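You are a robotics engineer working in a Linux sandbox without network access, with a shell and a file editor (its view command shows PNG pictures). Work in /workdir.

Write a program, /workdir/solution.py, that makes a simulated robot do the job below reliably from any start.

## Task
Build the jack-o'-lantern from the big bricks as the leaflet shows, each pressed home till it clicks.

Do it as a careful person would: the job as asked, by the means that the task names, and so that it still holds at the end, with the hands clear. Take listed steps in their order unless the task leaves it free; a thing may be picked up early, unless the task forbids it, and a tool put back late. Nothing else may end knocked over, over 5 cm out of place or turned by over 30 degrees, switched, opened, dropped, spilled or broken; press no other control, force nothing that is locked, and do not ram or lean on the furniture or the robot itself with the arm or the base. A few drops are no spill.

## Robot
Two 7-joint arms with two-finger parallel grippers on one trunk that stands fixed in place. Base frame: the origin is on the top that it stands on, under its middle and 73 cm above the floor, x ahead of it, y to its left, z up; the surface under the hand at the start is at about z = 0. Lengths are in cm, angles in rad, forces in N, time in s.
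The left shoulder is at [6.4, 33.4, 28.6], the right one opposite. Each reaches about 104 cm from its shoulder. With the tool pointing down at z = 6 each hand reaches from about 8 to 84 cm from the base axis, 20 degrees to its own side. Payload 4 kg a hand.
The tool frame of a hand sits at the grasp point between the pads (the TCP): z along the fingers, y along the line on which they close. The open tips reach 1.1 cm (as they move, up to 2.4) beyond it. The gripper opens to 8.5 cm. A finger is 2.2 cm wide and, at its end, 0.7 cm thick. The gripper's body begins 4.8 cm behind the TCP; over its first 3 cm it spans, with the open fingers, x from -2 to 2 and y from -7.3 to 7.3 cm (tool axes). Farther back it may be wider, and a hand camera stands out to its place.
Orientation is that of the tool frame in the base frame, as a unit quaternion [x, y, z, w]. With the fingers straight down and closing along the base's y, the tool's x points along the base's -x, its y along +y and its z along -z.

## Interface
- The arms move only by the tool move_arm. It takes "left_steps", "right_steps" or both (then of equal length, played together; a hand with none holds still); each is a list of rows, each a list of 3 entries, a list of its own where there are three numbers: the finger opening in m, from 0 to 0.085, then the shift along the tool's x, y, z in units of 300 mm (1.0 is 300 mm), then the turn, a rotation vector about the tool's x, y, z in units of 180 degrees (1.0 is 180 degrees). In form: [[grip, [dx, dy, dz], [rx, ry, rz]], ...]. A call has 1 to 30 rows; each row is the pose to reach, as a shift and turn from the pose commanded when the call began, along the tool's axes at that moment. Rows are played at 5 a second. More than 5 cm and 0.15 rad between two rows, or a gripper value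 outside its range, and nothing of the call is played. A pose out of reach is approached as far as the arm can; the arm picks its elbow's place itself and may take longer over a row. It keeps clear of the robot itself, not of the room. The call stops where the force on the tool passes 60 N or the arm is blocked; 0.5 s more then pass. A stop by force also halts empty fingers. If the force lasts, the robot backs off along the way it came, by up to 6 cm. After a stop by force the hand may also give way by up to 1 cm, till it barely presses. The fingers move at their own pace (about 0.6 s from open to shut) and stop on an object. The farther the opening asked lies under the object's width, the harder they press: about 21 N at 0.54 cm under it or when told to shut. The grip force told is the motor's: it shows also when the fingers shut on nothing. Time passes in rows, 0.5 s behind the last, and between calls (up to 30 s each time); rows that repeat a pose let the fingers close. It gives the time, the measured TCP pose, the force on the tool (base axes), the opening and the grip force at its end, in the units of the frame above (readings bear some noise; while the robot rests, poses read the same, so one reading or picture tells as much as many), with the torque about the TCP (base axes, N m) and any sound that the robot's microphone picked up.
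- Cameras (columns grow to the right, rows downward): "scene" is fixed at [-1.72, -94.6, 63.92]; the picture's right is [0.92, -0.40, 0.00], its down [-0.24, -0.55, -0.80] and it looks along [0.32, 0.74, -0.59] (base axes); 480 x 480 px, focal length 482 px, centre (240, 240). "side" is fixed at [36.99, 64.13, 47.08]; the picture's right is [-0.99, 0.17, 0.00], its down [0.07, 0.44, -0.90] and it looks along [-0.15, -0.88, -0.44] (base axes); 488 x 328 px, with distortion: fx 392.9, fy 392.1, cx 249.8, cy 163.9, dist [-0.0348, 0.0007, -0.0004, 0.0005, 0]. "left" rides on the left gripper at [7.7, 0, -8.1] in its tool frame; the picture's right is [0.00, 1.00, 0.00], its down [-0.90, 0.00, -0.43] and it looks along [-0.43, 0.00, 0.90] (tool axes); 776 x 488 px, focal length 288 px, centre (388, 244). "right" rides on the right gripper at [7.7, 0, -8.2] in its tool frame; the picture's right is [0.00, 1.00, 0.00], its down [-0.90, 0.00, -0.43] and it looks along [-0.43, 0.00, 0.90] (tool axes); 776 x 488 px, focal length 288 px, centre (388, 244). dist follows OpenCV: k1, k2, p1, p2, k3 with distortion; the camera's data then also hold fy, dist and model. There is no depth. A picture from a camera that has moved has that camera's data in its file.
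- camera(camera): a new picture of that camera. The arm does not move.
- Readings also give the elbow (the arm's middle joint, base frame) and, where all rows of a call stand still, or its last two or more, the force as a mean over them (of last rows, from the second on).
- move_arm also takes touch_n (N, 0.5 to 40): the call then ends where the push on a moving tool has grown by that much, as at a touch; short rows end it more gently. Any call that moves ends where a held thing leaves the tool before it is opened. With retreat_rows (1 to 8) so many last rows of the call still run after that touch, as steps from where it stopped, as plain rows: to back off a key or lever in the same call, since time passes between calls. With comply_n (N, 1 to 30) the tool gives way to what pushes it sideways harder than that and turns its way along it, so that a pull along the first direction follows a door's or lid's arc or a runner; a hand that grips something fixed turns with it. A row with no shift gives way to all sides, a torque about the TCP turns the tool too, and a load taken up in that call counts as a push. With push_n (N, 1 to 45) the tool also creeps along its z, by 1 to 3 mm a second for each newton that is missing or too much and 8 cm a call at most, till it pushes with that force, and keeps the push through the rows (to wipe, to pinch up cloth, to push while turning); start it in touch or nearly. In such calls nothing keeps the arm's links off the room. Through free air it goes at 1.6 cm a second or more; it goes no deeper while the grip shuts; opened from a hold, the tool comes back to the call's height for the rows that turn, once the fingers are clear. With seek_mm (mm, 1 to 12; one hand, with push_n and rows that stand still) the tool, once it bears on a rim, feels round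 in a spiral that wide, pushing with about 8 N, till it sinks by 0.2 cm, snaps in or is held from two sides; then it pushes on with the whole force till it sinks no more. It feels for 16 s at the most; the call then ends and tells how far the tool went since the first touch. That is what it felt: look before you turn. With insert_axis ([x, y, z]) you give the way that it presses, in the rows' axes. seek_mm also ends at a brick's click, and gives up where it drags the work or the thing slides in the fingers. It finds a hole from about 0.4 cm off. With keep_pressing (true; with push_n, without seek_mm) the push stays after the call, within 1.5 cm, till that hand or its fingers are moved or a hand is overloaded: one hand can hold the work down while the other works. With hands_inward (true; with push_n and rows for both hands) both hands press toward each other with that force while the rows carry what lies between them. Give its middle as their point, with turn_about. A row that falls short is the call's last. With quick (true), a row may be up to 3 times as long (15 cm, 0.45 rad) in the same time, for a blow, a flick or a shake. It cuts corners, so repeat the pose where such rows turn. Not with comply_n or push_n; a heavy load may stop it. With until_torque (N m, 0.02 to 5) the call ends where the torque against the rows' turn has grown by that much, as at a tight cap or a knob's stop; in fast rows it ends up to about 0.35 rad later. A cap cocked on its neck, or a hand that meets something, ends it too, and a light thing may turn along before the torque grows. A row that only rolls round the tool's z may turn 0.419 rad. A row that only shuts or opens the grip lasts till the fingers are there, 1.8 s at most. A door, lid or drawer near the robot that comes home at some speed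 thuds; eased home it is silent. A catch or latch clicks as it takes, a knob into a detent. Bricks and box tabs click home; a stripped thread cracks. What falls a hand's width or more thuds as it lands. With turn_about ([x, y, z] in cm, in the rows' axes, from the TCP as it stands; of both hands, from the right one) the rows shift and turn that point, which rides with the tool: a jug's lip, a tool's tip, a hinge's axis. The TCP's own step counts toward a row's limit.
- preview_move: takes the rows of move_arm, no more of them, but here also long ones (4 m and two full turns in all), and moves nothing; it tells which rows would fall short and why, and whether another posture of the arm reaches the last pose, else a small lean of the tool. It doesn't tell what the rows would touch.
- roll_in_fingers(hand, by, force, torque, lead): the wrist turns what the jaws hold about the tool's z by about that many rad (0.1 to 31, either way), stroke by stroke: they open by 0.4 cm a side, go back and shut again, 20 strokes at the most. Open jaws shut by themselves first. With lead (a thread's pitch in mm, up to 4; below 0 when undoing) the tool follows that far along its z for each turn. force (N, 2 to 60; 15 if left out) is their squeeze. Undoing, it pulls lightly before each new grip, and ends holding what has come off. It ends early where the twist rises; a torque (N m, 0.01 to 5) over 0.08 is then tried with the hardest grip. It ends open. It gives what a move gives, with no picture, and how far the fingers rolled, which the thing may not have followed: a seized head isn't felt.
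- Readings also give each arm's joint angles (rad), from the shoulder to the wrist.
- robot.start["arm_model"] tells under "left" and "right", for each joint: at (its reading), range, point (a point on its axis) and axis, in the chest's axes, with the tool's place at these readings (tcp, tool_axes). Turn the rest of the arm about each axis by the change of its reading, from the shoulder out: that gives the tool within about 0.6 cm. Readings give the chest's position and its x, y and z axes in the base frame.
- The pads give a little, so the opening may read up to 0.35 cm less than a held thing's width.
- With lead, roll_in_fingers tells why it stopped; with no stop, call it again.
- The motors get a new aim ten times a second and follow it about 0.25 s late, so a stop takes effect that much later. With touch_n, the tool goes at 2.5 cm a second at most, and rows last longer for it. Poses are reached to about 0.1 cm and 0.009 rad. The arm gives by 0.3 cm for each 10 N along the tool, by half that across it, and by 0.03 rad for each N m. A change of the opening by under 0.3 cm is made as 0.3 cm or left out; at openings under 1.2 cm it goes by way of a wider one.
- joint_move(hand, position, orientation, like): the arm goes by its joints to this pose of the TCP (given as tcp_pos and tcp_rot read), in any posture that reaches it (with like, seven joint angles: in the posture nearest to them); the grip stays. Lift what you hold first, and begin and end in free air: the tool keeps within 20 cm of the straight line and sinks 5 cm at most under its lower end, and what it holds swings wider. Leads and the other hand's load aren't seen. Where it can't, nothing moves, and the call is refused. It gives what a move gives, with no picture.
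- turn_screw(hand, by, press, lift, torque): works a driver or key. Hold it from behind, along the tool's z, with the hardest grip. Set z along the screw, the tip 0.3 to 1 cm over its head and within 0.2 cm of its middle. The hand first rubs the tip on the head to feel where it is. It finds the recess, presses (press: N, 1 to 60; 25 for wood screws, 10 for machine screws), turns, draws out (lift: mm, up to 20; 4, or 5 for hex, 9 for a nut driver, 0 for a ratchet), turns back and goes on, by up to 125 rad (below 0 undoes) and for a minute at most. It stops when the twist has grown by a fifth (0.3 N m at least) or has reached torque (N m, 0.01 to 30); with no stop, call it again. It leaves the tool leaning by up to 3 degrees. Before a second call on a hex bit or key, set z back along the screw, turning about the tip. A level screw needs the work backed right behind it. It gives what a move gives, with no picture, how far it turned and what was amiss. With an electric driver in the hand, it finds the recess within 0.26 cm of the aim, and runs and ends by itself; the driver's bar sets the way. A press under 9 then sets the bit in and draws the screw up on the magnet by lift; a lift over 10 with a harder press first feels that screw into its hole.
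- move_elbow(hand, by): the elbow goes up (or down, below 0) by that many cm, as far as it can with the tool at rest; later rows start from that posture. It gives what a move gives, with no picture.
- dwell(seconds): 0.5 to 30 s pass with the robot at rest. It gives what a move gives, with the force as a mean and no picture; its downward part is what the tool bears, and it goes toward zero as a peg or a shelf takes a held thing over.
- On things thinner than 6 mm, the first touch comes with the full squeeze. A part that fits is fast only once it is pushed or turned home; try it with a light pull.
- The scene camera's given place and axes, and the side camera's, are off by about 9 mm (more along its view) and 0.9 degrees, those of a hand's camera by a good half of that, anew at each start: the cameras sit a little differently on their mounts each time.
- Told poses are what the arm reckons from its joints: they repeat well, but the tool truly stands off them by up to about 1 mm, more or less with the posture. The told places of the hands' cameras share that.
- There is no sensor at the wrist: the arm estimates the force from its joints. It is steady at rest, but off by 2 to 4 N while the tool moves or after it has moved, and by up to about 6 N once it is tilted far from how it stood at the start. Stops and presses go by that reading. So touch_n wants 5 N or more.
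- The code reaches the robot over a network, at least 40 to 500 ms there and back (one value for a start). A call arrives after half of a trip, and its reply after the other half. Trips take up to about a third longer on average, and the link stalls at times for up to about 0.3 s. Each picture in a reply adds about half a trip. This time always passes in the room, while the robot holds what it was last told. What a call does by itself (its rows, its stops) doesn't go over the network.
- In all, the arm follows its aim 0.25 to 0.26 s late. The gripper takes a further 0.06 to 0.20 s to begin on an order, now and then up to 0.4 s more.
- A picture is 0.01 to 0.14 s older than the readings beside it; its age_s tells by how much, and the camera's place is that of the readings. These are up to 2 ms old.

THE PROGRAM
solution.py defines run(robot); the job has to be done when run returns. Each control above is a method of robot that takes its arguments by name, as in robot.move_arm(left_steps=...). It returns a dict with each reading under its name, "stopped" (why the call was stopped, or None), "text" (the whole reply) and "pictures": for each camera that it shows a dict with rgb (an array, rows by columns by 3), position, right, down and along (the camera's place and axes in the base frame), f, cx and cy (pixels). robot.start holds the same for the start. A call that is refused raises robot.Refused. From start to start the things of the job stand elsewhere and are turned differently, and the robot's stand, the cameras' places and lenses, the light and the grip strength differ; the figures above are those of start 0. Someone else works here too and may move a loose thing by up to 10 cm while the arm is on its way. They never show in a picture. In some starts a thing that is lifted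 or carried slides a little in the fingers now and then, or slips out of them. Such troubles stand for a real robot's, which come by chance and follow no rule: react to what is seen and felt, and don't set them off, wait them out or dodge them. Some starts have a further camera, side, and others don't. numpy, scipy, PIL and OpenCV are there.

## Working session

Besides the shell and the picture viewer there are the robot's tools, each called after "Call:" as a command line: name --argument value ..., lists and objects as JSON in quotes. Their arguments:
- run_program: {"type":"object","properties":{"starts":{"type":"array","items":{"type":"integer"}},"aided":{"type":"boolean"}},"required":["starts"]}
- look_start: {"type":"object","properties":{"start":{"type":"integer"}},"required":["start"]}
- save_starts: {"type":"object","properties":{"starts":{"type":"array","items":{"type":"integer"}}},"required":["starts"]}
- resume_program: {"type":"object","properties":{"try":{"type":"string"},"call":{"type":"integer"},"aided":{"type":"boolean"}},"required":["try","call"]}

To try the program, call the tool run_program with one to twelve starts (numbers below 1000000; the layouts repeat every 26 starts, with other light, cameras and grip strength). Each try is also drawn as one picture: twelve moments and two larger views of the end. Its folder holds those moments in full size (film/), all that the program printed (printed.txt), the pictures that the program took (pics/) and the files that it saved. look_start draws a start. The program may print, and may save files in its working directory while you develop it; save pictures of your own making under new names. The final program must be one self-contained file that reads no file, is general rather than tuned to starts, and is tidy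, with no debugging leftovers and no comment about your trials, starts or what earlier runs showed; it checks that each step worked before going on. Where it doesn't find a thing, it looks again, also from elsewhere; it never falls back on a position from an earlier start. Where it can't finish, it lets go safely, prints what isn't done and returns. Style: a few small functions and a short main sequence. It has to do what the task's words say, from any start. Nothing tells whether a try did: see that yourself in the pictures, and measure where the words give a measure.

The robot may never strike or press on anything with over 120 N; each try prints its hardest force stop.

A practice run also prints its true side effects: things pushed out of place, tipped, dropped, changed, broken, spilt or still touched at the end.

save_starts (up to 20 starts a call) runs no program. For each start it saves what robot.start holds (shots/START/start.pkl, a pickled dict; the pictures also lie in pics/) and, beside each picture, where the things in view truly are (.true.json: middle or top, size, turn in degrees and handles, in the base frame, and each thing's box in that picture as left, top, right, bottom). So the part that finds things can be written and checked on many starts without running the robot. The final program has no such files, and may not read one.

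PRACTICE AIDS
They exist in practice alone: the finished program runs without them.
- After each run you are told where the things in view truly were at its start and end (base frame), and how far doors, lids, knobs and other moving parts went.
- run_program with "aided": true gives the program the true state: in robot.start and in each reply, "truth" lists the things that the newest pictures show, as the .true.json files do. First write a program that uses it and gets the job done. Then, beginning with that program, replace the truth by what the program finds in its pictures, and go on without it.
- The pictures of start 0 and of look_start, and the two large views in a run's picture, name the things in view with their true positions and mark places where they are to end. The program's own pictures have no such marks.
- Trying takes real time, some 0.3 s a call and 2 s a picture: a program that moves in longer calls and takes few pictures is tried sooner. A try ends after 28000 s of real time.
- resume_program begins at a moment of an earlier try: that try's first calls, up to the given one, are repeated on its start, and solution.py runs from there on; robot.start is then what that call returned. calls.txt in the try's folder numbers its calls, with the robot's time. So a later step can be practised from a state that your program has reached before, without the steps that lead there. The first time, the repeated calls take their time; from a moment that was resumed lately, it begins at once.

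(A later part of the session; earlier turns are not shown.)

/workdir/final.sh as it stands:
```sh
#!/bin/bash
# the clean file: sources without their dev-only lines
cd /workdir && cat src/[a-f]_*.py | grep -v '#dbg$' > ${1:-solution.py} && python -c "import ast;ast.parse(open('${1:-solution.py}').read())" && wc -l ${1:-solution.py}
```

```bash
cd /workdir && ./final.sh && cp solution.py keep/final_071.py && cp -r src keep/src_071 && md5sum solution.py && grep -nE "dbg|log\(|pickle|open\(|truth" solution.py; awk 'length>130' solution.py | wc -l; python -m pyflakes solution.py 2>/dev/null; diff keep/final_053.py solution.py; cat endv.py
```

```text
1728 solution.py
ade503a1d4b5a53ed99e2055b3597b37  solution.py
208:        logs = np.log(cv2.GaussianBlur(rgb, (0, 0), 0.7) + 4)
648:    light = np.log(view.sample(view.project(moved(at, spots))).sum(2)) if len(studs) else np.zeros((0, 9))
0
475,476c475,478
<     def push(self, force):
<         self.play([self.aim] * 4, push_n=force)
---
>     def push(self, force, sway=0):
>         """Pushes along the tool, swaying so far to either side."""
>         sides = (1, 1, -1, -1, 0, 0) if sway else (0, 0, 0, 0)
>         self.play([self.aim @ pose((sway * side, 0, 0)) for side in sides], push_n=force)
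1258a1261
> SWAY = 0.3  # along the wall, to free a part that sticks short of its click
1267a1271
>         self.silent = []
1583c1587
<     def press(self, seat):
---
>     def press(self, seat, sway):
1595,1596c1599,1600
<         for force in np.linspace(8, min(45, 8 * studs_under(seat)), 5)[[1, 2, 3, 4, 4]]:
<             arm.push(force)
---
>         for force in np.linspace(8, 45 if sway else min(45, 8 * studs_under(seat)), 5)[[1, 2, 3, 4, 4]]:
>             arm.push(force, sway)
1604c1608
<         """As long as a click is missing, presses on the topmost parts, the newest first."""
---
>         """As long as a click is missing, presses on the topmost parts, the newest first; then sways the broad ones."""
1606,1607c1610,1612
<         for seat in topmost(built)[::-1]:
<             if self.link.joints < len(built) and not self.press(seat):
---
>         tops = topmost(built)[::-1]
>         for seat, sway in [(seat, 0) for seat in tops] + [(seat, SWAY) for seat in tops if studs_under(seat) > 2]:
>             if self.link.joints < len(built) and not self.press(seat, sway):
1611c1616
<             print(f"One click was not heard, though the {built[-1].shape.name} is pressed down to its seat.")
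---
>             self.silent.append(built[-1])
1706a1712,1715
> def names(seats):
>     return ", ".join(seat.shape.name for seat in seats)
> 
> 
1715c1724,1725
<         print("Done: all parts are pressed home on their seats.")
---
>         print(f"Not done: all parts are down on their seats, but these did not click: {names(job.silent)}."
>               if job.silent else "Done: all parts are pressed home on their seats.")
1717,1718c1727
<         left = job.room.to_build() if job.room else SEATS
<         print(f"Not done, as {trouble}. Still to be built: {', '.join(seat.shape.name for seat in left)}.")
---
>         print(f"Not done, as {trouble}. Still to be built: {names(job.room.to_build() if job.room else SEATS)}.")
# endv.py RUN x,y x,y ...  (plate positions in the order of sorted start dirs)
import sys, glob, os, json, cv2, numpy as np
from PIL import Image
rows=[]
for d, xy in zip(sorted(glob.glob(f'/workdir/runs/{sys.argv[1]}_start*')), sys.argv[2:]):
    pics = sorted((p for p in glob.glob(d+'/pics/*.png')), key=lambda p:int(os.path.basename(p).split('_')[0]))[-3:]
    P=np.array([*map(float,xy.split(',')),8.0]); ims=[]
    for p in pics:
        c=json.load(open(p[:-4]+'.json')); im=np.array(Image.open(p).convert('RGB'))
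        R=np.column_stack([c['right'],c['down'],c['along']])
        eye=np.array(c['position']); z=(P-eye)/np.linalg.norm(P-eye); x=np.cross(z,[0,0,1]); x/=np.linalg.norm(x); y=np.cross(z,x)
        s=9.5/np.linalg.norm(P-eye); u,v=np.meshgrid(np.linspace(-s,s,210),np.linspace(-s,s,210))
        loc=(z+u[...,None]*x+v[...,None]*y)@R
        px=(np.array([c['cx'],c['cy']])+c['f']*loc[...,:2]/loc[...,2:]).astype(np.float32)
        o=cv2.remap(im,px,None,cv2.INTER_CUBIC); o=(255*(np.clip(o/np.percentile(o,99),0,1))**0.75).astype(np.uint8)
        cv2.putText(o,d.split('start')[1],(2,14),0,0.5,(255,0,255),2); ims.append(o)
    rows.append(np.hstack(ims))
if len(rows)%2: rows.append(0*rows[0])
Image.fromarray(np.vstack([np.hstack(rows[i:i+2]) for i in range(0,len(rows),2)])).save('/workdir/tmp/end.png')
```

Call:
run_program --starts '[5200,5202,5204,5206,5208,5210,5212]'

```text
start 5200: the program ran to its end; ended at 1078 s after 565 calls; force stops 0; side effects: none; picture: runs/071_start5200/film.png
truly, at the start (base frame, cm): green base plate middle [31.0, -23.6, 1.4], turned -89.0 degrees; orange two-by-three brick middle [41.5, -49.2, 2.1], turned -165.0 degrees; orange two-by-three brick middle [20.0, -48.6, 2.1], turned 137.0 degrees; orange two-by-two brick middle [19.7, -54.7, 2.1], turned 11.0 degrees; black two-by-four brick middle [45.1, -3.3, 2.1], turned -41.0 degrees; orange two-by-two brick middle [44.9, -37.0, 2.1], turned -45.0 degrees; orange two-by-three brick middle [21.1, -16.5, 2.1], turned 133.0 degrees; yellow two-by-two brick middle [46.7, -30.7, 2.1], turned -16.0 degrees; orange two-by-three brick middle [27.0, -50.7, 2.1], turned 167.0 degrees; orange one-by-two brick middle [30.3, 5.8, 2.1], turned 6.0 degrees;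 black two-by-two brick middle [32.9, -6.4, 2.1], turned 58.0 degrees; orange two-by-two brick middle [47.6, -51.3, 2.1], turned 120.0 degrees; black two-by-two brick middle [23.6, -1.3, 2.1], turned 69.0 degrees; orange one-by-two brick middle [18.2, -1.6, 2.1], turned 46.0 degrees; orange two-by-two sloped brick middle [20.7, -8.8, 2.1], turned 180.0 degrees; orange two-by-four brick middle [46.3, 13.2, 2.1], turned 81.0 degrees
truly, at the end (base frame, cm): green base plate middle [31.2, -23.6, 1.4], turned -89.0 degrees; orange two-by-three brick middle [31.2, -26.0, 2.7], turned 91.0 degrees; orange two-by-three brick middle [31.2, -27.6, 6.6], turned 91.0 degrees; orange two-by-two brick middle [31.2, -23.6, 8.5], turned 1.0 degrees; black two-by-four brick middle [31.2, -23.6, 4.6], turned 91.0 degrees; orange two-by-two brick middle [31.1, -18.8, 4.6], turned 91.0 degrees; orange two-by-three brick middle [31.1, -21.2, 2.7], turned 91.0 degrees; yellow two-by-two brick middle [31.2, -23.6, 6.6], turned 1.0 degrees; orange two-by-three brick middle [31.1, -19.6, 6.6], turned 91.0 degrees; orange one-by-two brick middle [31.1, -18.0, 8.5], turned 1.0 degrees; black two-by-two brick middle [31.2, -20.4, 8.5], turned 1.0 degrees; orange two-by-two brick middle [31.2, -28.4, 4.6], turned 91.0 degrees; black two-by-two brick middle [31.2, -26.8, 8.5], turned 1.0 degrees; orange one-by-two brick middle [31.3, -29.2, 8.5], turned 0.0 degrees; orange two-by-two sloped brick middle [31.1, -18.8, 10.4], turned 91.0 degrees; orange two-by-four brick middle [31.2, -23.6, 10.4], turned 91.0 degrees
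Looking again, as the left hand did not get through: stopped in row 6 (left hand): the held thing left the tool.
Looking again, as the right hand did not get through: stopped in row 1 (right hand): the held thing left the tool.
Looking again, as the black 2x2 has slid in the fingers.
Looking again, as the right hand did not get through: stopped in row 14 (right hand): the held thing left the tool.
Done: all parts are pressed home on their seats.

start 5202: the program ran to its end; ended at 983 s after 531 calls; force stops 0; side effects: none; picture: runs/071_start5202/film.png
truly, at the start (base frame, cm): green base plate middle [24.8, 3.7, 1.4], turned -152.0 degrees; orange two-by-three brick middle [42.8, -29.2, 2.1], turned 119.0 degrees; orange two-by-three brick middle [34.0, -22.7, 2.1], turned 138.0 degrees; orange two-by-two brick middle [33.0, -32.1, 2.1], turned 82.0 degrees; black two-by-four brick middle [40.9, 24.5, 2.1], turned -3.0 degrees; orange two-by-two brick middle [46.7, -7.5, 2.1], turned -132.0 degrees; orange two-by-three brick middle [39.7, 50.4, 2.1], turned -25.0 degrees; yellow two-by-two brick middle [37.5, 18.2, 2.1], turned -25.0 degrees; orange two-by-three brick middle [24.5, -17.6, 2.1], turned -164.0 degrees; orange one-by-two brick middle [18.2, 22.2, 2.1], turned 3.0 degrees; black two-by-two brick middle [28.2, 37.9, 2.1], turned -133.0 degrees; orange two-by-two brick middle [22.7, -31.6, 2.1], turned -62.0 degrees; black two-by-two brick middle [19.6, 16.2, 2.1], turned 53.0 degrees; orange one-by-two brick middle [30.2, 48.9, 2.1], turned -170.0 degrees; orange two-by-two sloped brick middle [40.5, 43.6, 2.1], turned 170.0 degrees; orange two-by-four brick middle [23.5, 48.1, 2.1], turned -12.0 degrees
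truly, at the end (base frame, cm): green base plate middle [28.5, 3.9, 1.4], turned -154.0 degrees; orange two-by-three brick middle [32.1, 5.6, 6.6], turned -154.0 degrees; orange two-by-three brick middle [26.3, 2.8, 2.7], turned 26.0 degrees; orange two-by-two brick middle [28.5, 3.9, 8.5], turned -154.0 degrees; black two-by-four brick middle [28.5, 3.9, 4.6], turned -154.0 degrees; orange two-by-two brick middle [32.8, 6.0, 4.6], turned -154.0 degrees; orange two-by-three brick middle [24.9, 2.1, 6.6], turned -154.0 degrees; yellow two-by-two brick middle [28.5, 3.9, 6.6], turned -64.0 degrees; orange two-by-three brick middle [30.7, 4.9, 2.7], turned 26.0 degrees; orange one-by-two brick middle [33.6, 6.3, 8.5], turned -64.0 degrees; black two-by-two brick middle [25.6, 2.5, 8.5], turned -154.0 degrees; orange two-by-two brick middle [24.2, 1.8, 4.6], turned -154.0 degrees; black two-by-two brick middle [31.4, 5.3, 8.5], turned 26.0 degrees; orange one-by-two brick middle [23.5, 1.5, 8.5], turned -64.0 degrees; orange two-by-two sloped brick middle [32.9, 6.0, 10.4], turned 25.0 degrees; orange two-by-four brick middle [28.5, 3.9, 10.4], turned 26.0 degrees
Done: all parts are pressed home on their seats.

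start 5204: the program ran to its end; ended at 1148 s after 586 calls; force stops 0; side effects: none; picture: runs/071_start5204/film.png
truly, at the start (base frame, cm): green base plate middle [22.7, 10.8, 1.4], turned -4.0 degrees; orange two-by-three brick middle [40.5, -20.5, 2.1], turned -79.0 degrees; orange two-by-three brick middle [18.2, -8.4, 2.1], turned -16.0 degrees; orange two-by-two brick middle [24.5, -23.6, 2.1], turned 24.0 degrees; black two-by-four brick middle [39.8, 20.4, 2.1], turned 121.0 degrees; orange two-by-two brick middle [42.3, 7.7, 2.1], turned 92.0 degrees; orange two-by-three brick middle [19.0, 40.6, 2.1], turned 154.0 degrees; yellow two-by-two brick middle [48.8, 16.7, 2.1], turned -177.0 degrees; orange two-by-three brick middle [34.5, -21.3, 2.1], turned -171.0 degrees; orange one-by-two brick middle [20.7, 32.5, 2.1], turned -135.0 degrees; black two-by-two brick middle [16.8, 22.5, 1.7], turned -3.0 degrees; orange two-by-two brick middle [32.2, -4.6, 2.1], turned 159.0 degrees; black two-by-two brick middle [44.9, 50.3, 2.1], turned -172.0 degrees; orange one-by-two brick middle [27.6, 62.1, 2.1], turned -69.0 degrees; orange two-by-two sloped brick middle [25.2, 38.3, 2.1], turned 81.0 degrees; orange two-by-four brick middle [33.5, 45.3, 2.1], turned -73.0 degrees
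truly, at the end (base frame, cm): green base plate middle [28.6, 11.0, 1.4], turned -1.0 degrees; orange two-by-three brick middle [24.6, 11.1, 6.6], turned -1.0 degrees; orange two-by-three brick middle [26.2, 11.1, 2.7], turned 179.0 degrees; orange two-by-two brick middle [28.6, 11.0, 8.5], turned -1.0 degrees; black two-by-four brick middle [28.6, 11.0, 4.6], turned 179.0 degrees; orange two-by-two brick middle [23.8, 11.1, 4.6], turned -91.0 degrees; orange two-by-three brick middle [32.6, 10.9, 6.6], turned 179.0 degrees; yellow two-by-two brick middle [28.6, 11.0, 6.6], turned -1.0 degrees; orange two-by-three brick middle [31.0, 11.0, 2.7], turned -1.0 degrees; orange one-by-two brick middle [23.0, 11.2, 8.5], turned 89.0 degrees; black two-by-two brick middle [31.8, 11.0, 8.5], turned 179.0 degrees; orange two-by-two brick middle [33.4, 10.9, 4.6], turned -91.0 degrees; black two-by-two brick middle [25.4, 11.1, 8.5], turned 179.0 degrees; orange one-by-two brick middle [34.2, 10.9, 8.5], turned -91.0 degrees; orange two-by-two sloped brick middle [33.4, 10.9, 10.4], turned -1.0 degrees; orange two-by-four brick middle [28.6, 11.0, 10.4], turned -1.0 degrees
Done: all parts are pressed home on their seats.

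start 5206: the program ran to its end; ended at 1232 s after 527 calls; force stops 0; side effects: none; picture: runs/071_start5206/film.png
truly, at the start (base frame, cm): green base plate middle [24.5, 4.8, 1.4], turned -159.0 degrees; orange two-by-three brick middle [35.4, -9.5, 2.1], turned 88.0 degrees; orange two-by-three brick middle [26.4, -27.8, 2.1], turned -10.0 degrees; orange two-by-two brick middle [18.1, -26.8, 2.1], turned 116.0 degrees; black two-by-four brick middle [40.5, 26.9, 2.1], turned 33.0 degrees; orange two-by-two brick middle [46.9, -4.8, 2.1], turned -91.0 degrees; orange two-by-three brick middle [20.1, 47.9, 2.1], turned -58.0 degrees; yellow two-by-two brick middle [43.7, 5.3, 2.1], turned -50.0 degrees; orange two-by-three brick middle [16.6, -17.1, 1.7], turned 112.0 degrees; orange one-by-two brick middle [16.7, 16.2, 1.7], turned 159.0 degrees; black two-by-two brick middle [36.9, 18.4, 2.1], turned -57.0 degrees; orange two-by-two brick middle [33.4, -19.9, 2.1], turned -63.0 degrees; black two-by-two brick middle [43.9, 36.9, 2.1], turned -74.0 degrees; orange one-by-two brick middle [34.9, 33.0, 2.1], turned 96.0 degrees; orange two-by-two sloped brick middle [23.3, 38.7, 2.1], turned 114.0 degrees; orange two-by-four brick middle [38.4, 51.6, 2.1], turned 106.0 degrees
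truly, at the end (base frame, cm): green base plate middle [28.3, 5.1, 1.4], turned -159.0 degrees; orange two-by-three brick middle [26.0, 4.2, 2.7], turned 21.0 degrees; orange two-by-three brick middle [30.5, 6.0, 2.7], turned -159.0 degrees; orange two-by-two brick middle [23.8, 3.4, 4.6], turned 111.0 degrees; black two-by-four brick middle [28.3, 5.1, 4.6], turned 21.0 degrees; orange two-by-two brick middle [28.3, 5.1, 8.5], turned -159.0 degrees; orange two-by-three brick middle [24.6, 3.6, 6.6], turned 21.0 degrees; yellow two-by-two brick middle [28.3, 5.1, 6.6], turned 111.0 degrees; orange two-by-three brick middle [32.0, 6.5, 6.6], turned 21.0 degrees; orange one-by-two brick middle [33.5, 7.1, 8.5], turned -69.0 degrees; black two-by-two brick middle [31.3, 6.3, 8.5], turned -69.0 degrees; orange two-by-two brick middle [32.8, 6.8, 4.6], turned 111.0 degrees; black two-by-two brick middle [25.3, 3.9, 8.5], turned 111.0 degrees; orange one-by-two brick middle [23.1, 3.1, 8.5], turned -69.0 degrees; orange two-by-two sloped brick middle [23.8, 3.4, 10.4], turned -159.0 degrees; orange two-by-four brick middle [28.3, 5.1, 10.4], turned 21.0 degrees
Done: all parts are pressed home on their seats.

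start 5208: the program ran to its end; ended at 1096 s after 532 calls; force stops 0; side effects: none; picture: runs/071_start5208/film.png
truly, at the start (base frame, cm): green base plate middle [27.2, -14.3, 1.4], turned 2.0 degrees; orange two-by-three brick middle [39.7, -42.6, 2.1], turned 10.0 degrees; orange two-by-three brick middle [27.4, -27.6, 2.1], turned -69.0 degrees; orange two-by-two brick middle [36.0, -28.8, 2.1], turned 164.0 degrees; black two-by-four brick middle [39.6, 7.3, 2.1], turned 136.0 degrees; orange two-by-two brick middle [42.6, -6.8, 2.1], turned 58.0 degrees; orange two-by-three brick middle [29.6, 5.8, 2.1], turned 64.0 degrees; yellow two-by-two brick middle [38.4, -14.7, 2.1], turned -93.0 degrees; orange two-by-three brick middle [20.4, -28.2, 2.1], turned 66.0 degrees; orange one-by-two brick middle [24.4, 12.2, 2.1], turned 44.0 degrees; black two-by-two brick middle [38.0, 25.4, 2.1], turned -137.0 degrees; orange two-by-two brick middle [26.3, -34.8, 2.1], turned -47.0 degrees; black two-by-two brick middle [27.0, 35.9, 2.1], turned 22.0 degrees; orange one-by-two brick middle [16.6, 26.5, 0.8], turned -84.0 degrees; orange two-by-two sloped brick middle [36.9, 41.5, 2.1], turned -7.0 degrees; orange two-by-four brick middle [48.2, 33.4, 2.1], turned -64.0 degrees
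truly, at the end (base frame, cm): green base plate middle [27.8, -14.8, 1.4], turned 2.0 degrees; orange two-by-three brick middle [31.8, -14.7, 6.6], turned 2.0 degrees; orange two-by-three brick middle [25.4, -14.9, 2.7], turned 2.0 degrees; orange two-by-two brick middle [32.5, -14.6, 4.6], turned -178.0 degrees; black two-by-four brick middle [27.8, -14.8, 4.6], turned -178.0 degrees; orange two-by-two brick middle [23.0, -15.0, 4.6], turned -88.0 degrees; orange two-by-three brick middle [23.8, -15.0, 6.6], turned -178.0 degrees; yellow two-by-two brick middle [27.8, -14.8, 6.6], turned -88.0 degrees; orange two-by-three brick middle [30.1, -14.7, 2.7], turned -178.0 degrees; orange one-by-two brick middle [22.2, -15.0, 8.5], turned -88.0 degrees; black two-by-two brick middle [24.6, -14.9, 8.5], turned 2.0 degrees; orange two-by-two brick middle [27.8, -14.8, 8.5], turned -88.0 degrees; black two-by-two brick middle [31.0, -14.7, 8.5], turned 2.0 degrees; orange one-by-two brick middle [33.4, -14.6, 8.5], turned -88.0 degrees; orange two-by-two sloped brick middle [23.0, -15.0, 10.4], turned -178.0 degrees; orange two-by-four brick middle [27.8, -14.8, 10.4], turned -178.0 degrees
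Looking again, as the orange 2x3 is no longer where it was.
Looking again, as the black 2x2 has slid in the fingers.
Done: all parts are pressed home on their seats.

start 5210: the program ran to its end; ended at 1125 s after 572 calls; force stops 0; side effects: none; picture: runs/071_start5210/film.png
truly, at the start (base frame, cm): green base plate middle [26.6, -5.6, 1.4], turned 79.0 degrees; orange two-by-three brick middle [17.2, -29.7, 2.1], turned 39.0 degrees; orange two-by-three brick middle [44.9, -31.7, 2.1], turned 153.0 degrees; orange two-by-two brick middle [45.9, -39.1, 2.1], turned 76.0 degrees; black two-by-four brick middle [44.9, 8.2, 2.1], turned 28.0 degrees; orange two-by-two brick middle [46.1, -9.7, 2.1], turned -87.0 degrees; orange two-by-three brick middle [19.1, 27.9, 2.1], turned -178.0 degrees; yellow two-by-two brick middle [41.8, 2.0, 2.1], turned -171.0 degrees; orange two-by-three brick middle [26.5, -46.1, 2.1], turned -82.0 degrees; orange one-by-two brick middle [32.1, 6.4, 2.1], turned 77.0 degrees; black two-by-two brick middle [42.5, 26.7, 2.1], turned 167.0 degrees; orange two-by-two brick middle [24.4, -26.0, 2.1], turned -147.0 degrees; black two-by-two brick middle [31.7, 38.5, 2.1], turned -115.0 degrees; orange one-by-two brick middle [23.2, 8.3, 2.1], turned 175.0 degrees; orange two-by-two sloped brick middle [16.9, 19.4, 2.1], turned 103.0 degrees; orange two-by-four brick middle [22.0, 39.3, 2.1], turned -116.0 degrees
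truly, at the end (base frame, cm): green base plate middle [26.7, -5.8, 1.4], turned 79.0 degrees; orange two-by-three brick middle [27.5, -1.8, 6.6], turned -101.0 degrees; orange two-by-three brick middle [27.2, -3.4, 2.7], turned -101.0 degrees; orange two-by-two brick middle [26.8, -5.8, 8.5], turned 79.0 degrees; black two-by-four brick middle [26.7, -5.8, 4.6], turned 79.0 degrees; orange two-by-two brick middle [25.8, -10.5, 4.6], turned -11.0 degrees; orange two-by-three brick middle [26.3, -8.1, 2.7], turned -101.0 degrees; yellow two-by-two brick middle [26.8, -5.8, 6.6], turned 169.0 degrees; orange two-by-three brick middle [26.0, -9.7, 6.6], turned 79.0 degrees; orange one-by-two brick middle [27.8, -0.3, 8.5], turned -11.0 degrees; black two-by-two brick middle [27.4, -2.6, 8.5], turned -11.0 degrees; orange two-by-two brick middle [27.7, -1.1, 4.6], turned 169.0 degrees; black two-by-two brick middle [26.2, -8.9, 8.5], turned -101.0 degrees; orange one-by-two brick middle [25.7, -11.3, 8.5], turned 169.0 degrees; orange two-by-two sloped brick middle [25.9, -10.5, 10.4], turned -101.0 degrees; orange two-by-four brick middle [26.8, -5.8, 10.4], turned -101.0 degrees
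Looking again, as the right hand did not get through: stopped in row 9 (right hand): the held thing left the tool.
Looking again, as the hand does not hold the orange slope as planned.
Looking again, as the orange slope had to be put down as it was held.
Done: all parts are pressed home on their seats.

start 5212: the program ran to its end; ended at 1017 s after 516 calls; force stops 0; side effects: none; picture: runs/071_start5212/film.png
truly, at the start (base frame, cm): green base plate middle [23.7, 4.4, 1.4], turned 50.0 degrees; orange two-by-three brick middle [24.3, -15.9, 2.1], turned 10.0 degrees; orange two-by-three brick middle [30.0, -32.0, 2.1], turned 38.0 degrees; orange two-by-two brick middle [31.1, -17.3, 2.1], turned 128.0 degrees; black two-by-four brick middle [44.5, 16.7, 2.1], turned -95.0 degrees; orange two-by-two brick middle [45.7, 9.8, 2.1], turned -74.0 degrees; orange two-by-three brick middle [18.7, 29.1, 2.1], turned -21.0 degrees; yellow two-by-two brick middle [38.7, -4.6, 2.1], turned -105.0 degrees; orange two-by-three brick middle [16.5, -26.8, 1.9], turned 141.0 degrees; orange one-by-two brick middle [43.6, 32.8, 2.1], turned -104.0 degrees; black two-by-two brick middle [22.6, 36.8, 2.1], turned -159.0 degrees; orange two-by-two brick middle [25.7, -23.3, 2.1], turned 111.0 degrees; black two-by-two brick middle [41.1, 37.6, 2.1], turned -5.0 degrees; orange one-by-two brick middle [43.2, 44.6, 2.1], turned -97.0 degrees; orange two-by-two sloped brick middle [16.6, 46.8, 2.1], turned -80.0 degrees; orange two-by-four brick middle [23.6, 50.1, 2.1], turned 37.0 degrees
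truly, at the end (base frame, cm): green base plate middle [23.7, 4.5, 1.4], turned 49.0 degrees; orange two-by-three brick middle [25.3, 6.3, 2.7], turned -131.0 degrees; orange two-by-three brick middle [26.3, 7.5, 6.6], turned 49.0 degrees; orange two-by-two brick middle [20.6, 0.9, 4.6], turned 139.0 degrees; black two-by-four brick middle [23.7, 4.5, 4.6], turned -131.0 degrees; orange two-by-two brick middle [26.9, 8.1, 4.6], turned -131.0 degrees; orange two-by-three brick middle [22.1, 2.7, 2.7], turned 49.0 degrees; yellow two-by-two brick middle [23.7, 4.5, 6.6], turned 49.0 degrees; orange two-by-three brick middle [21.1, 1.5, 6.6], turned 49.0 degrees; orange one-by-two brick middle [20.1, 0.3, 8.5], turned 139.0 degrees; black two-by-two brick middle [21.6, 2.1, 8.5], turned -131.0 degrees; orange two-by-two brick middle [23.7, 4.5, 8.5], turned 139.0 degrees; black two-by-two brick middle [25.8, 6.9, 8.5], turned -41.0 degrees; orange one-by-two brick middle [27.4, 8.7, 8.5], turned -41.0 degrees; orange two-by-two sloped brick middle [20.6, 0.9, 10.4], turned -131.0 degrees; orange two-by-four brick middle [23.7, 4.5, 10.4], turned 49.0 degrees
Looking again, as the jaws did not close on the part.
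Done: all parts are pressed home on their seats.
```

```bash
cd /workdir
python endv.py 071 31.2,-23.6 28.5,3.9 28.6,11.0 28.3,5.1 27.8,-14.8 26.7,-5.8 23.7,4.5
```

```text
(no output)
```

View /workdir/tmp/end.png

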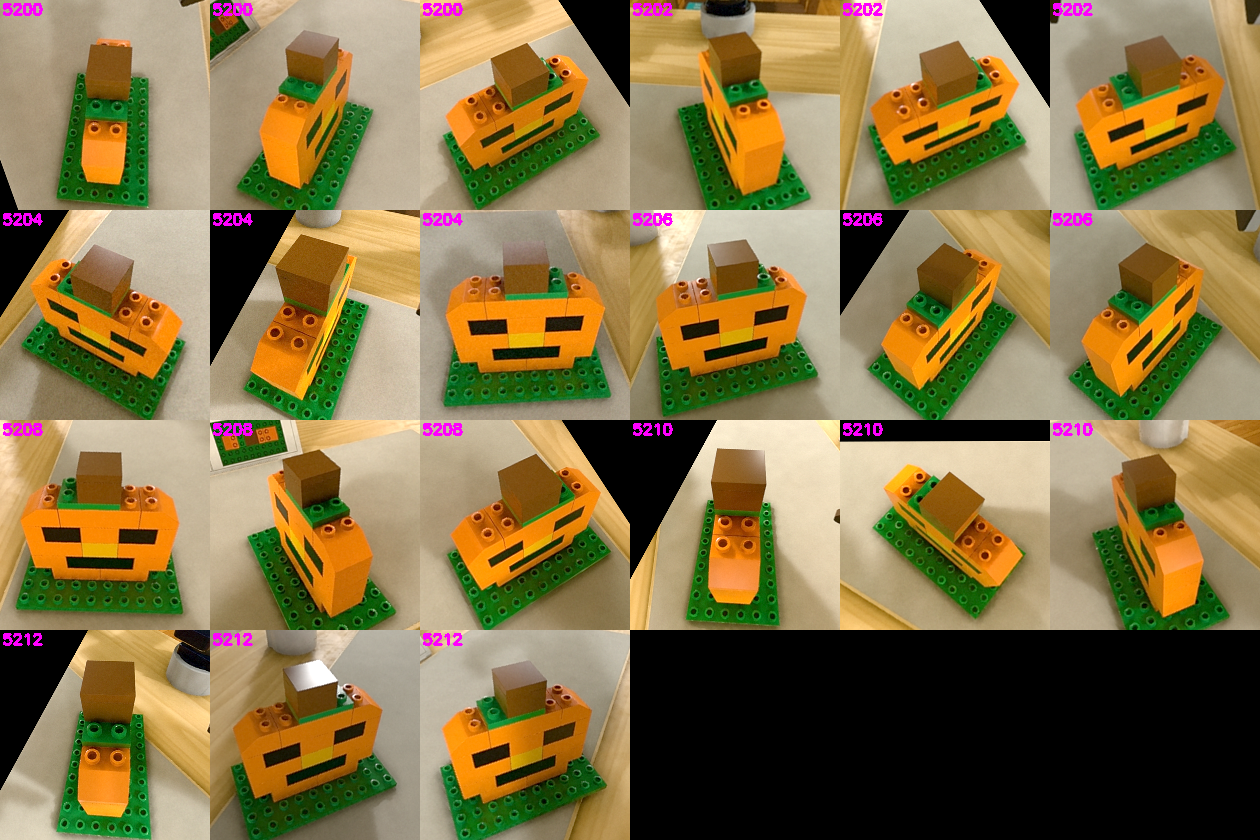

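Call:
run_program --starts '[5203,5213,5214,5216,5220,5221,5225]'

```text
start 5203: the program ran to its end; ended at 1090 s after 549 calls; force stops 0; side effects: none; picture: runs/072_start5203/film.png
truly, at the start (base frame, cm): green base plate middle [18.5, -39.3, 1.4], turned -89.0 degrees; orange two-by-three brick middle [23.5, -21.0, 2.1], turned -162.0 degrees; orange two-by-three brick middle [35.1, -59.5, 2.1], turned -83.0 degrees; orange two-by-two brick middle [38.5, -65.4, 2.1], turned -105.0 degrees; black two-by-four brick middle [35.5, -12.5, 2.1], turned -134.0 degrees; orange two-by-two brick middle [41.5, -48.2, 2.1], turned -155.0 degrees; orange two-by-three brick middle [24.4, -12.4, 2.1], turned -92.0 degrees; yellow two-by-two brick middle [38.6, -25.6, 2.1], turned 143.0 degrees; orange two-by-three brick middle [41.4, -59.0, 2.1], turned -40.0 degrees; orange one-by-two brick middle [14.3, -14.3, 2.1], turned 115.0 degrees; black two-by-two brick middle [11.8, -4.9, 1.7], turned -179.0 degrees; orange two-by-two brick middle [27.2, -35.8, 2.1], turned 78.0 degrees; black two-by-two brick middle [11.9, 3.8, 1.8], turned -140.0 degrees; orange one-by-two brick middle [14.4, 12.2, 2.1], turned 51.0 degrees; orange two-by-two sloped brick middle [42.6, 7.8, 2.1], turned 141.0 degrees; orange two-by-four brick middle [33.7, 15.6, 2.1], turned 44.0 degrees
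truly, at the end (base frame, cm): green base plate middle [32.0, -44.9, 1.4], turned -95.0 degrees; orange two-by-three brick middle [31.7, -48.9, 6.6], turned -95.0 degrees; orange two-by-three brick middle [31.8, -47.3, 2.7], turned -95.0 degrees; orange two-by-two brick middle [32.4, -40.1, 4.6], turned 85.0 degrees; black two-by-four brick middle [32.0, -44.9, 4.6], turned 85.0 degrees; orange two-by-two brick middle [31.6, -49.7, 4.6], turned -5.0 degrees; orange two-by-three brick middle [32.4, -40.9, 6.6], turned -95.0 degrees; yellow two-by-two brick middle [32.0, -44.9, 6.6], turned -5.0 degrees; orange two-by-three brick middle [32.2, -42.5, 2.7], turned -95.0 degrees; orange one-by-two brick middle [31.5, -50.5, 8.5], turned -5.0 degrees; black two-by-two brick middle [32.3, -41.7, 8.5], turned 85.0 degrees; orange two-by-two brick middle [32.0, -44.9, 8.5], turned -95.0 degrees; black two-by-two brick middle [31.7, -48.1, 8.5], turned 85.0 degrees; orange one-by-two brick middle [32.5, -39.3, 8.5], turned 175.0 degrees; orange two-by-two sloped brick middle [32.4, -40.1, 10.4], turned 85.0 degrees; orange two-by-four brick middle [32.0, -44.9, 10.4], turned -95.0 degrees
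Done: all parts are pressed home on their seats.

start 5213: the program ran to its end; ended at 1192 s after 610 calls; force stops 0; side effects: none; picture: runs/072_start5213/film.png
truly, at the start (base frame, cm): green base plate middle [24.2, -1.5, 1.4], turned 102.0 degrees; orange two-by-three brick middle [27.0, -39.9, 2.1], turned 113.0 degrees; orange two-by-three brick middle [35.1, -37.0, 2.1], turned -139.0 degrees; orange two-by-two brick middle [29.5, -25.6, 2.1], turned -175.0 degrees; black two-by-four brick middle [41.9, 12.0, 2.1], turned 140.0 degrees; orange two-by-two brick middle [38.6, -1.6, 2.1], turned 81.0 degrees; orange two-by-three brick middle [14.5, 26.1, 2.1], turned 65.0 degrees; yellow two-by-two brick middle [40.5, 4.8, 2.1], turned 40.0 degrees; orange two-by-three brick middle [16.5, -25.3, 2.1], turned -127.0 degrees; orange one-by-two brick middle [12.0, 43.4, 1.7], turned 10.0 degrees; black two-by-two brick middle [14.9, 37.4, 2.1], turned -35.0 degrees; orange two-by-two brick middle [35.8, -30.4, 2.1], turned -87.0 degrees; black two-by-two brick middle [18.6, 15.8, 2.1], turned -57.0 degrees; orange one-by-two brick middle [10.7, 12.6, 0.8], turned -73.0 degrees; orange two-by-two sloped brick middle [29.4, 36.9, 2.1], turned -170.0 degrees; orange two-by-four brick middle [36.1, 43.2, 2.1], turned -62.0 degrees
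truly, at the end (base frame, cm): green base plate middle [24.2, -1.7, 1.4], turned 102.0 degrees; orange two-by-three brick middle [25.1, -5.7, 6.6], turned 102.0 degrees; orange two-by-three brick middle [23.7, 0.6, 2.7], turned 102.0 degrees; orange two-by-two brick middle [25.2, -6.4, 4.6], turned 102.0 degrees; black two-by-four brick middle [24.2, -1.7, 4.6], turned 102.0 degrees; orange two-by-two brick middle [23.2, 3.0, 4.6], turned 102.0 degrees; orange two-by-three brick middle [23.4, 2.2, 6.6], turned 102.0 degrees; yellow two-by-two brick middle [24.2, -1.7, 6.6], turned 12.0 degrees; orange two-by-three brick middle [24.7, -4.1, 2.7], turned 102.0 degrees; orange one-by-two brick middle [25.4, -7.2, 8.5], turned -168.0 degrees; black two-by-two brick middle [24.9, -4.9, 8.5], turned 102.0 degrees; orange two-by-two brick middle [24.2, -1.7, 8.5], turned -78.0 degrees; black two-by-two brick middle [23.6, 1.4, 8.5], turned -78.0 degrees; orange one-by-two brick middle [23.1, 3.7, 8.5], turned -168.0 degrees; orange two-by-two sloped brick middle [25.2, -6.4, 10.4], turned -78.0 degrees; orange two-by-four brick middle [24.2, -1.7, 10.4], turned -78.0 degrees
Done: all parts are pressed home on their seats.

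start 5214: the program ran to its end; ended at 1325 s after 599 calls; force stops 0; side effects: none; picture: runs/072_start5214/film.png
truly, at the start (base frame, cm): green base plate middle [11.8, 16.0, 1.3], turned -88.0 degrees; orange two-by-three brick middle [11.7, -8.9, 1.8], turned 171.0 degrees; orange two-by-three brick middle [40.5, -13.4, 2.1], turned 48.0 degrees; orange two-by-two brick middle [14.1, -1.1, 2.1], turned -54.0 degrees; black two-by-four brick middle [32.2, 8.9, 2.1], turned -173.0 degrees; orange two-by-two brick middle [39.2, 14.9, 2.1], turned 48.0 degrees; orange two-by-three brick middle [17.1, 50.7, 2.1], turned 105.0 degrees; yellow two-by-two brick middle [41.1, 23.5, 2.1], turned -139.0 degrees; orange two-by-three brick middle [33.3, -12.7, 2.1], turned -34.0 degrees; orange one-by-two brick middle [15.5, 41.1, 2.1], turned -23.0 degrees; black two-by-two brick middle [19.1, 36.3, 2.1], turned 35.0 degrees; orange two-by-two brick middle [20.3, -9.6, 2.1], turned -24.0 degrees; black two-by-two brick middle [28.8, 67.3, 2.1], turned 23.0 degrees; orange one-by-two brick middle [19.0, 64.7, 2.1], turned -68.0 degrees; orange two-by-two sloped brick middle [16.7, 30.1, 2.1], turned 27.0 degrees; orange two-by-four brick middle [42.2, 45.7, 2.1], turned -103.0 degrees
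truly, at the end (base frame, cm): green base plate middle [18.9, 15.9, 1.4], turned -89.0 degrees; orange two-by-three brick middle [18.8, 19.9, 6.6], turned -89.0 degrees; orange two-by-three brick middle [18.8, 18.3, 2.7], turned 91.0 degrees; orange two-by-two brick middle [18.9, 15.9, 8.5], turned 91.0 degrees; black two-by-four brick middle [18.9, 15.9, 4.6], turned -89.0 degrees; orange two-by-two brick middle [18.8, 20.7, 4.6], turned 91.0 degrees; orange two-by-three brick middle [18.9, 11.9, 6.6], turned -89.0 degrees; yellow two-by-two brick middle [18.9, 15.9, 6.6], turned -179.0 degrees; orange two-by-three brick middle [18.9, 13.5, 2.7], turned -89.0 degrees; orange one-by-two brick middle [18.8, 21.5, 8.5], turned 1.0 degrees; black two-by-two brick middle [18.8, 19.1, 8.5], turned -179.0 degrees; orange two-by-two brick middle [18.9, 11.1, 4.6], turned 1.0 degrees; black two-by-two brick middle [18.9, 12.7, 8.5], turned -89.0 degrees; orange one-by-two brick middle [19.0, 10.3, 8.5], turned -179.0 degrees; orange two-by-two sloped brick middle [18.8, 20.7, 10.4], turned 91.0 degrees; orange two-by-four brick middle [18.9, 15.9, 10.4], turned 91.0 degrees
Looking again, as the orange 2x3 is no longer where it was.
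Looking again, as the right hand did not get through: out of reach.
Done: all parts are pressed home on their seats.

start 5216: the program ran to its end; ended at 1168 s after 597 calls; force stops 0; side effects: none; picture: runs/072_start5216/film.png
truly, at the start (base frame, cm): green base plate middle [22.7, -22.0, 1.4], turned 68.0 degrees; orange two-by-three brick middle [19.2, -44.9, 2.1], turned 63.0 degrees; orange two-by-three brick middle [49.3, -48.9, 2.1], turned 156.0 degrees; orange two-by-two brick middle [42.2, -57.0, 2.1], turned -54.0 degrees; black two-by-four brick middle [48.6, -9.0, 2.1], turned -102.0 degrees; orange two-by-two brick middle [43.6, -17.9, 2.1], turned -87.0 degrees; orange two-by-three brick middle [19.9, -2.1, 2.1], turned -71.0 degrees; yellow two-by-two brick middle [47.8, -41.9, 2.1], turned 17.0 degrees; orange two-by-three brick middle [32.8, -47.4, 2.1], turned 75.0 degrees; orange one-by-two brick middle [15.3, 6.1, 0.8], turned 81.0 degrees; black two-by-two brick middle [27.6, -8.5, 2.1], turned 175.0 degrees; orange two-by-two brick middle [33.7, -65.1, 2.1], turned 5.0 degrees; black two-by-two brick middle [36.8, -32.8, 2.1], turned -125.0 degrees; orange one-by-two brick middle [27.8, 10.8, 2.1], turned 120.0 degrees; orange two-by-two sloped brick middle [38.0, 10.6, 2.1], turned 72.0 degrees; orange two-by-four brick middle [35.5, -2.8, 2.1], turned -148.0 degrees
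truly, at the end (base frame, cm): green base plate middle [23.0, -22.4, 1.4], turned 68.0 degrees; orange two-by-three brick middle [22.1, -24.6, 2.7], turned 68.0 degrees; orange two-by-three brick middle [24.5, -18.7, 6.6], turned 68.0 degrees; orange two-by-two brick middle [21.2, -26.8, 4.6], turned 158.0 degrees; black two-by-four brick middle [23.0, -22.4, 4.6], turned -112.0 degrees; orange two-by-two brick middle [24.8, -18.0, 4.6], turned -112.0 degrees; orange two-by-three brick middle [23.9, -20.2, 2.7], turned -112.0 degrees; yellow two-by-two brick middle [23.0, -22.4, 6.6], turned -112.0 degrees; orange two-by-three brick middle [21.5, -26.1, 6.6], turned 68.0 degrees; orange one-by-two brick middle [20.9, -27.6, 8.5], turned 158.0 degrees; black two-by-two brick middle [24.2, -19.5, 8.5], turned 158.0 degrees; orange two-by-two brick middle [23.0, -22.4, 8.5], turned -112.0 degrees; black two-by-two brick middle [21.8, -25.4, 8.5], turned 158.0 degrees; orange one-by-two brick middle [25.1, -17.2, 8.5], turned 158.0 degrees; orange two-by-two sloped brick middle [24.8, -18.0, 10.4], turned 68.0 degrees; orange two-by-four brick middle [23.0, -22.4, 10.4], turned -112.0 degrees
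Looking again, as the left hand did not get through: stopped in row 13 (left hand): the held thing left the tool.
Done: all parts are pressed home on their seats.

start 5220: the program ran to its end; ended at 1267 s after 599 calls; force stops 0; side effects: none; picture: runs/072_start5220/film.png
truly, at the start (base frame, cm): green base plate middle [15.7, -16.7, 1.2], turned -104.0 degrees; orange two-by-three brick middle [30.0, 2.3, 2.1], turned 80.0 degrees; orange two-by-three brick middle [38.2, -40.7, 2.1], turned 1.0 degrees; orange two-by-two brick middle [31.5, -41.7, 2.1], turned -22.0 degrees; black two-by-four brick middle [43.0, 16.0, 2.1], turned 80.0 degrees; orange two-by-two brick middle [46.3, -9.0, 2.1], turned 162.0 degrees; orange two-by-three brick middle [32.7, 12.4, 2.1], turned -151.0 degrees; yellow two-by-two brick middle [39.9, 7.3, 2.1], turned -59.0 degrees; orange two-by-three brick middle [29.5, -29.0, 2.1], turned -72.0 degrees; orange one-by-two brick middle [20.7, 12.5, 2.1], turned 122.0 degrees; black two-by-two brick middle [22.5, 5.9, 2.1], turned -61.0 degrees; orange two-by-two brick middle [32.2, -7.7, 2.1], turned -127.0 degrees; black two-by-two brick middle [20.8, 40.6, 2.1], turned 153.0 degrees; orange one-by-two brick middle [39.1, 25.1, 2.1], turned 157.0 degrees; orange two-by-two sloped brick middle [29.1, 35.0, 2.1], turned -87.0 degrees; orange two-by-four brick middle [46.3, 29.8, 2.1], turned -2.0 degrees
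truly, at the end (base frame, cm): green base plate middle [25.2, -16.5, 1.4], turned -106.0 degrees; orange two-by-three brick middle [25.8, -14.2, 2.7], turned -106.0 degrees; orange two-by-three brick middle [24.1, -20.4, 6.6], turned -106.0 degrees; orange two-by-two brick middle [25.2, -16.5, 8.5], turned -16.0 degrees; black two-by-four brick middle [25.2, -16.5, 4.6], turned 74.0 degrees; orange two-by-two brick middle [23.8, -21.1, 4.6], turned 164.0 degrees; orange two-by-three brick middle [26.3, -12.7, 6.6], turned -106.0 degrees; yellow two-by-two brick middle [25.2, -16.5, 6.6], turned -16.0 degrees; orange two-by-three brick middle [24.5, -18.8, 2.7], turned -106.0 degrees; orange one-by-two brick middle [23.6, -21.9, 8.5], turned -16.0 degrees; black two-by-two brick middle [26.1, -13.5, 8.5], turned -16.0 degrees; orange two-by-two brick middle [26.5, -11.9, 4.6], turned -106.0 degrees; black two-by-two brick middle [24.3, -19.6, 8.5], turned 74.0 degrees; orange one-by-two brick middle [26.7, -11.1, 8.5], turned 164.0 degrees; orange two-by-two sloped brick middle [23.8, -21.1, 10.4], turned -106.0 degrees; orange two-by-four brick middle [25.2, -16.5, 10.4], turned -106.0 degrees
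Looking again, as the black 2x2 has slid in the fingers.
Looking again, as the left hand did not get through: stopped in row 20 (left hand): the held thing left the tool.
Done: all parts are pressed home on their seats.

start 5221: the program ran to its end; ended at 1337 s after 570 calls; force stops 0; side effects: none; picture: runs/072_start5221/film.png
truly, at the start (base frame, cm): green base plate middle [31.0, -3.6, 1.4], turned -89.0 degrees; orange two-by-three brick middle [22.2, 4.1, 2.1], turned -82.0 degrees; orange two-by-three brick middle [34.0, -19.8, 2.1], turned 77.0 degrees; orange two-by-two brick middle [24.9, -24.4, 2.1], turned 16.0 degrees; black two-by-four brick middle [45.8, 3.8, 2.1], turned 83.0 degrees; orange two-by-two brick middle [43.8, -17.9, 2.1], turned 105.0 degrees; orange two-by-three brick middle [47.8, 21.9, 2.1], turned -105.0 degrees; yellow two-by-two brick middle [42.2, 10.4, 2.1], turned 15.0 degrees; orange two-by-three brick middle [18.2, -31.1, 2.1], turned -156.0 degrees; orange one-by-two brick middle [44.0, 37.7, 2.1], turned -58.0 degrees; black two-by-two brick middle [22.2, 10.7, 2.1], turned -11.0 degrees; orange two-by-two brick middle [48.9, -28.0, 2.1], turned -127.0 degrees; black two-by-two brick middle [32.1, 41.6, 2.1], turned 24.0 degrees; orange one-by-two brick middle [24.8, 37.0, 2.1], turned -1.0 degrees; orange two-by-two sloped brick middle [35.9, 16.8, 2.1], turned -73.0 degrees; orange two-by-four brick middle [16.7, 26.1, 1.8], turned -21.0 degrees
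truly, at the end (base frame, cm): green base plate middle [31.3, -3.3, 1.4], turned -88.0 degrees; orange two-by-three brick middle [31.2, 0.7, 6.6], turned -87.0 degrees; orange two-by-three brick middle [31.2, -0.9, 2.7], turned 92.0 degrees; orange two-by-two brick middle [31.5, -8.1, 4.6], turned 3.0 degrees; black two-by-four brick middle [31.3, -3.3, 4.6], turned -88.0 degrees; orange two-by-two brick middle [31.1, 1.5, 4.6], turned 93.0 degrees; orange two-by-three brick middle [31.4, -5.7, 2.7], turned -88.0 degrees; yellow two-by-two brick middle [31.3, -3.3, 6.6], turned 3.0 degrees; orange two-by-three brick middle [31.5, -7.3, 6.6], turned 93.0 degrees; orange one-by-two brick middle [31.1, 2.3, 8.5], turned -177.0 degrees; black two-by-two brick middle [31.2, -0.1, 8.5], turned 3.0 degrees; orange two-by-two brick middle [31.3, -3.3, 8.5], turned 2.0 degrees; black two-by-two brick middle [31.5, -6.5, 8.5], turned -87.0 degrees; orange one-by-two brick middle [31.6, -8.9, 8.5], turned 2.0 degrees; orange two-by-two sloped brick middle [31.1, 1.5, 10.4], turned 93.0 degrees; orange two-by-four brick middle [31.3, -3.3, 10.4], turned 93.0 degrees
Looking again, as the black 2x2 has slid in the fingers.
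Done: all parts are pressed home on their seats.

start 5225: the program ran to its end; ended at 1204 s after 590 calls; force stops 0; side effects: none; picture: runs/072_start5225/film.png
truly, at the start (base frame, cm): green base plate middle [17.7, -24.0, 1.4], turned -94.0 degrees; orange two-by-three brick middle [32.9, -47.5, 2.1], turned 127.0 degrees; orange two-by-three brick middle [43.9, -57.2, 2.1], turned 22.0 degrees; orange two-by-two brick middle [26.1, -60.5, 2.1], turned -62.0 degrees; black two-by-four brick middle [43.7, -27.5, 2.1], turned -168.0 degrees; orange two-by-two brick middle [39.4, -45.1, 2.1], turned 94.0 degrees; orange two-by-three brick middle [34.4, -21.8, 2.1], turned 32.0 degrees; yellow two-by-two brick middle [42.7, -40.1, 2.1], turned 78.0 degrees; orange two-by-three brick middle [23.4, -51.8, 2.1], turned 68.0 degrees; orange one-by-two brick middle [43.7, 18.8, 2.1], turned 77.0 degrees; black two-by-two brick middle [27.0, 12.0, 2.1], turned 116.0 degrees; orange two-by-two brick middle [47.0, -49.9, 2.1], turned 105.0 degrees; black two-by-two brick middle [36.3, -32.8, 2.1], turned -39.0 degrees; orange one-by-two brick middle [45.5, 11.6, 2.1], turned 164.0 degrees; orange two-by-two sloped brick middle [19.4, 3.9, 2.1], turned -68.0 degrees; orange two-by-four brick middle [37.6, 11.2, 2.1], turned 17.0 degrees
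truly, at the end (base frame, cm): green base plate middle [24.9, -24.7, 1.4], turned -95.0 degrees; orange two-by-three brick middle [24.7, -27.1, 2.7], turned 85.0 degrees; orange two-by-three brick middle [24.5, -28.7, 6.6], turned -95.0 degrees; orange two-by-two brick middle [24.9, -24.7, 8.5], turned 175.0 degrees; black two-by-four brick middle [24.9, -24.7, 4.6], turned -95.0 degrees; orange two-by-two brick middle [25.3, -19.9, 4.6], turned -5.0 degrees; orange two-by-three brick middle [25.1, -22.3, 2.7], turned -95.0 degrees; yellow two-by-two brick middle [24.9, -24.7, 6.6], turned -5.0 degrees; orange two-by-three brick middle [25.2, -20.7, 6.6], turned -95.0 degrees; orange one-by-two brick middle [24.4, -30.3, 8.5], turned -5.0 degrees; black two-by-two brick middle [24.6, -27.9, 8.5], turned 85.0 degrees; orange two-by-two brick middle [24.5, -29.5, 4.6], turned -5.0 degrees; black two-by-two brick middle [25.2, -21.5, 8.5], turned -5.0 degrees; orange one-by-two brick middle [25.4, -19.1, 8.5], turned 175.0 degrees; orange two-by-two sloped brick middle [24.5, -29.5, 10.4], turned -95.0 degrees; orange two-by-four brick middle [24.9, -24.7, 10.4], turned 85.0 degrees
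Looking again, as the right hand did not get through: stopped in row 16 (right hand): the held thing left the tool.
Done: all parts are pressed home on their seats.
```

```bash
cd /workdir
python endv.py 072 32.0,-44.9 24.2,-1.7 18.9,15.9 23.0,-22.4 25.2,-16.5 31.3,-3.3 24.9,-24.7; md5sum solution.py keep/final_071.py runs/07[12]_start*/solution.py | cut -c1-32 | sort | uniq -c; cat runs/07[12]_start*/printed.txt | sed 's/.*left the tool.*/slipped out/; s/.*slid in.*/slid/' | sort | uniq -c; grep -l "left the tool" runs/07[12]_start*/printed.txt | wc -l
```

```text
     16 ade503a1d4b5a53ed99e2055b3597b37
     14 Done: all parts are pressed home on their seats.
      1 Looking again, as the hand does not hold the orange slope as planned.
      1 Looking again, as the jaws did not close on the part.
      2 Looking again, as the orange 2x3 is no longer where it was.
      1 Looking again, as the orange slope had to be put down as it was held.
      1 Looking again, as the right hand did not get through: out of reach.
      4 slid
      7 slipped out
5
```

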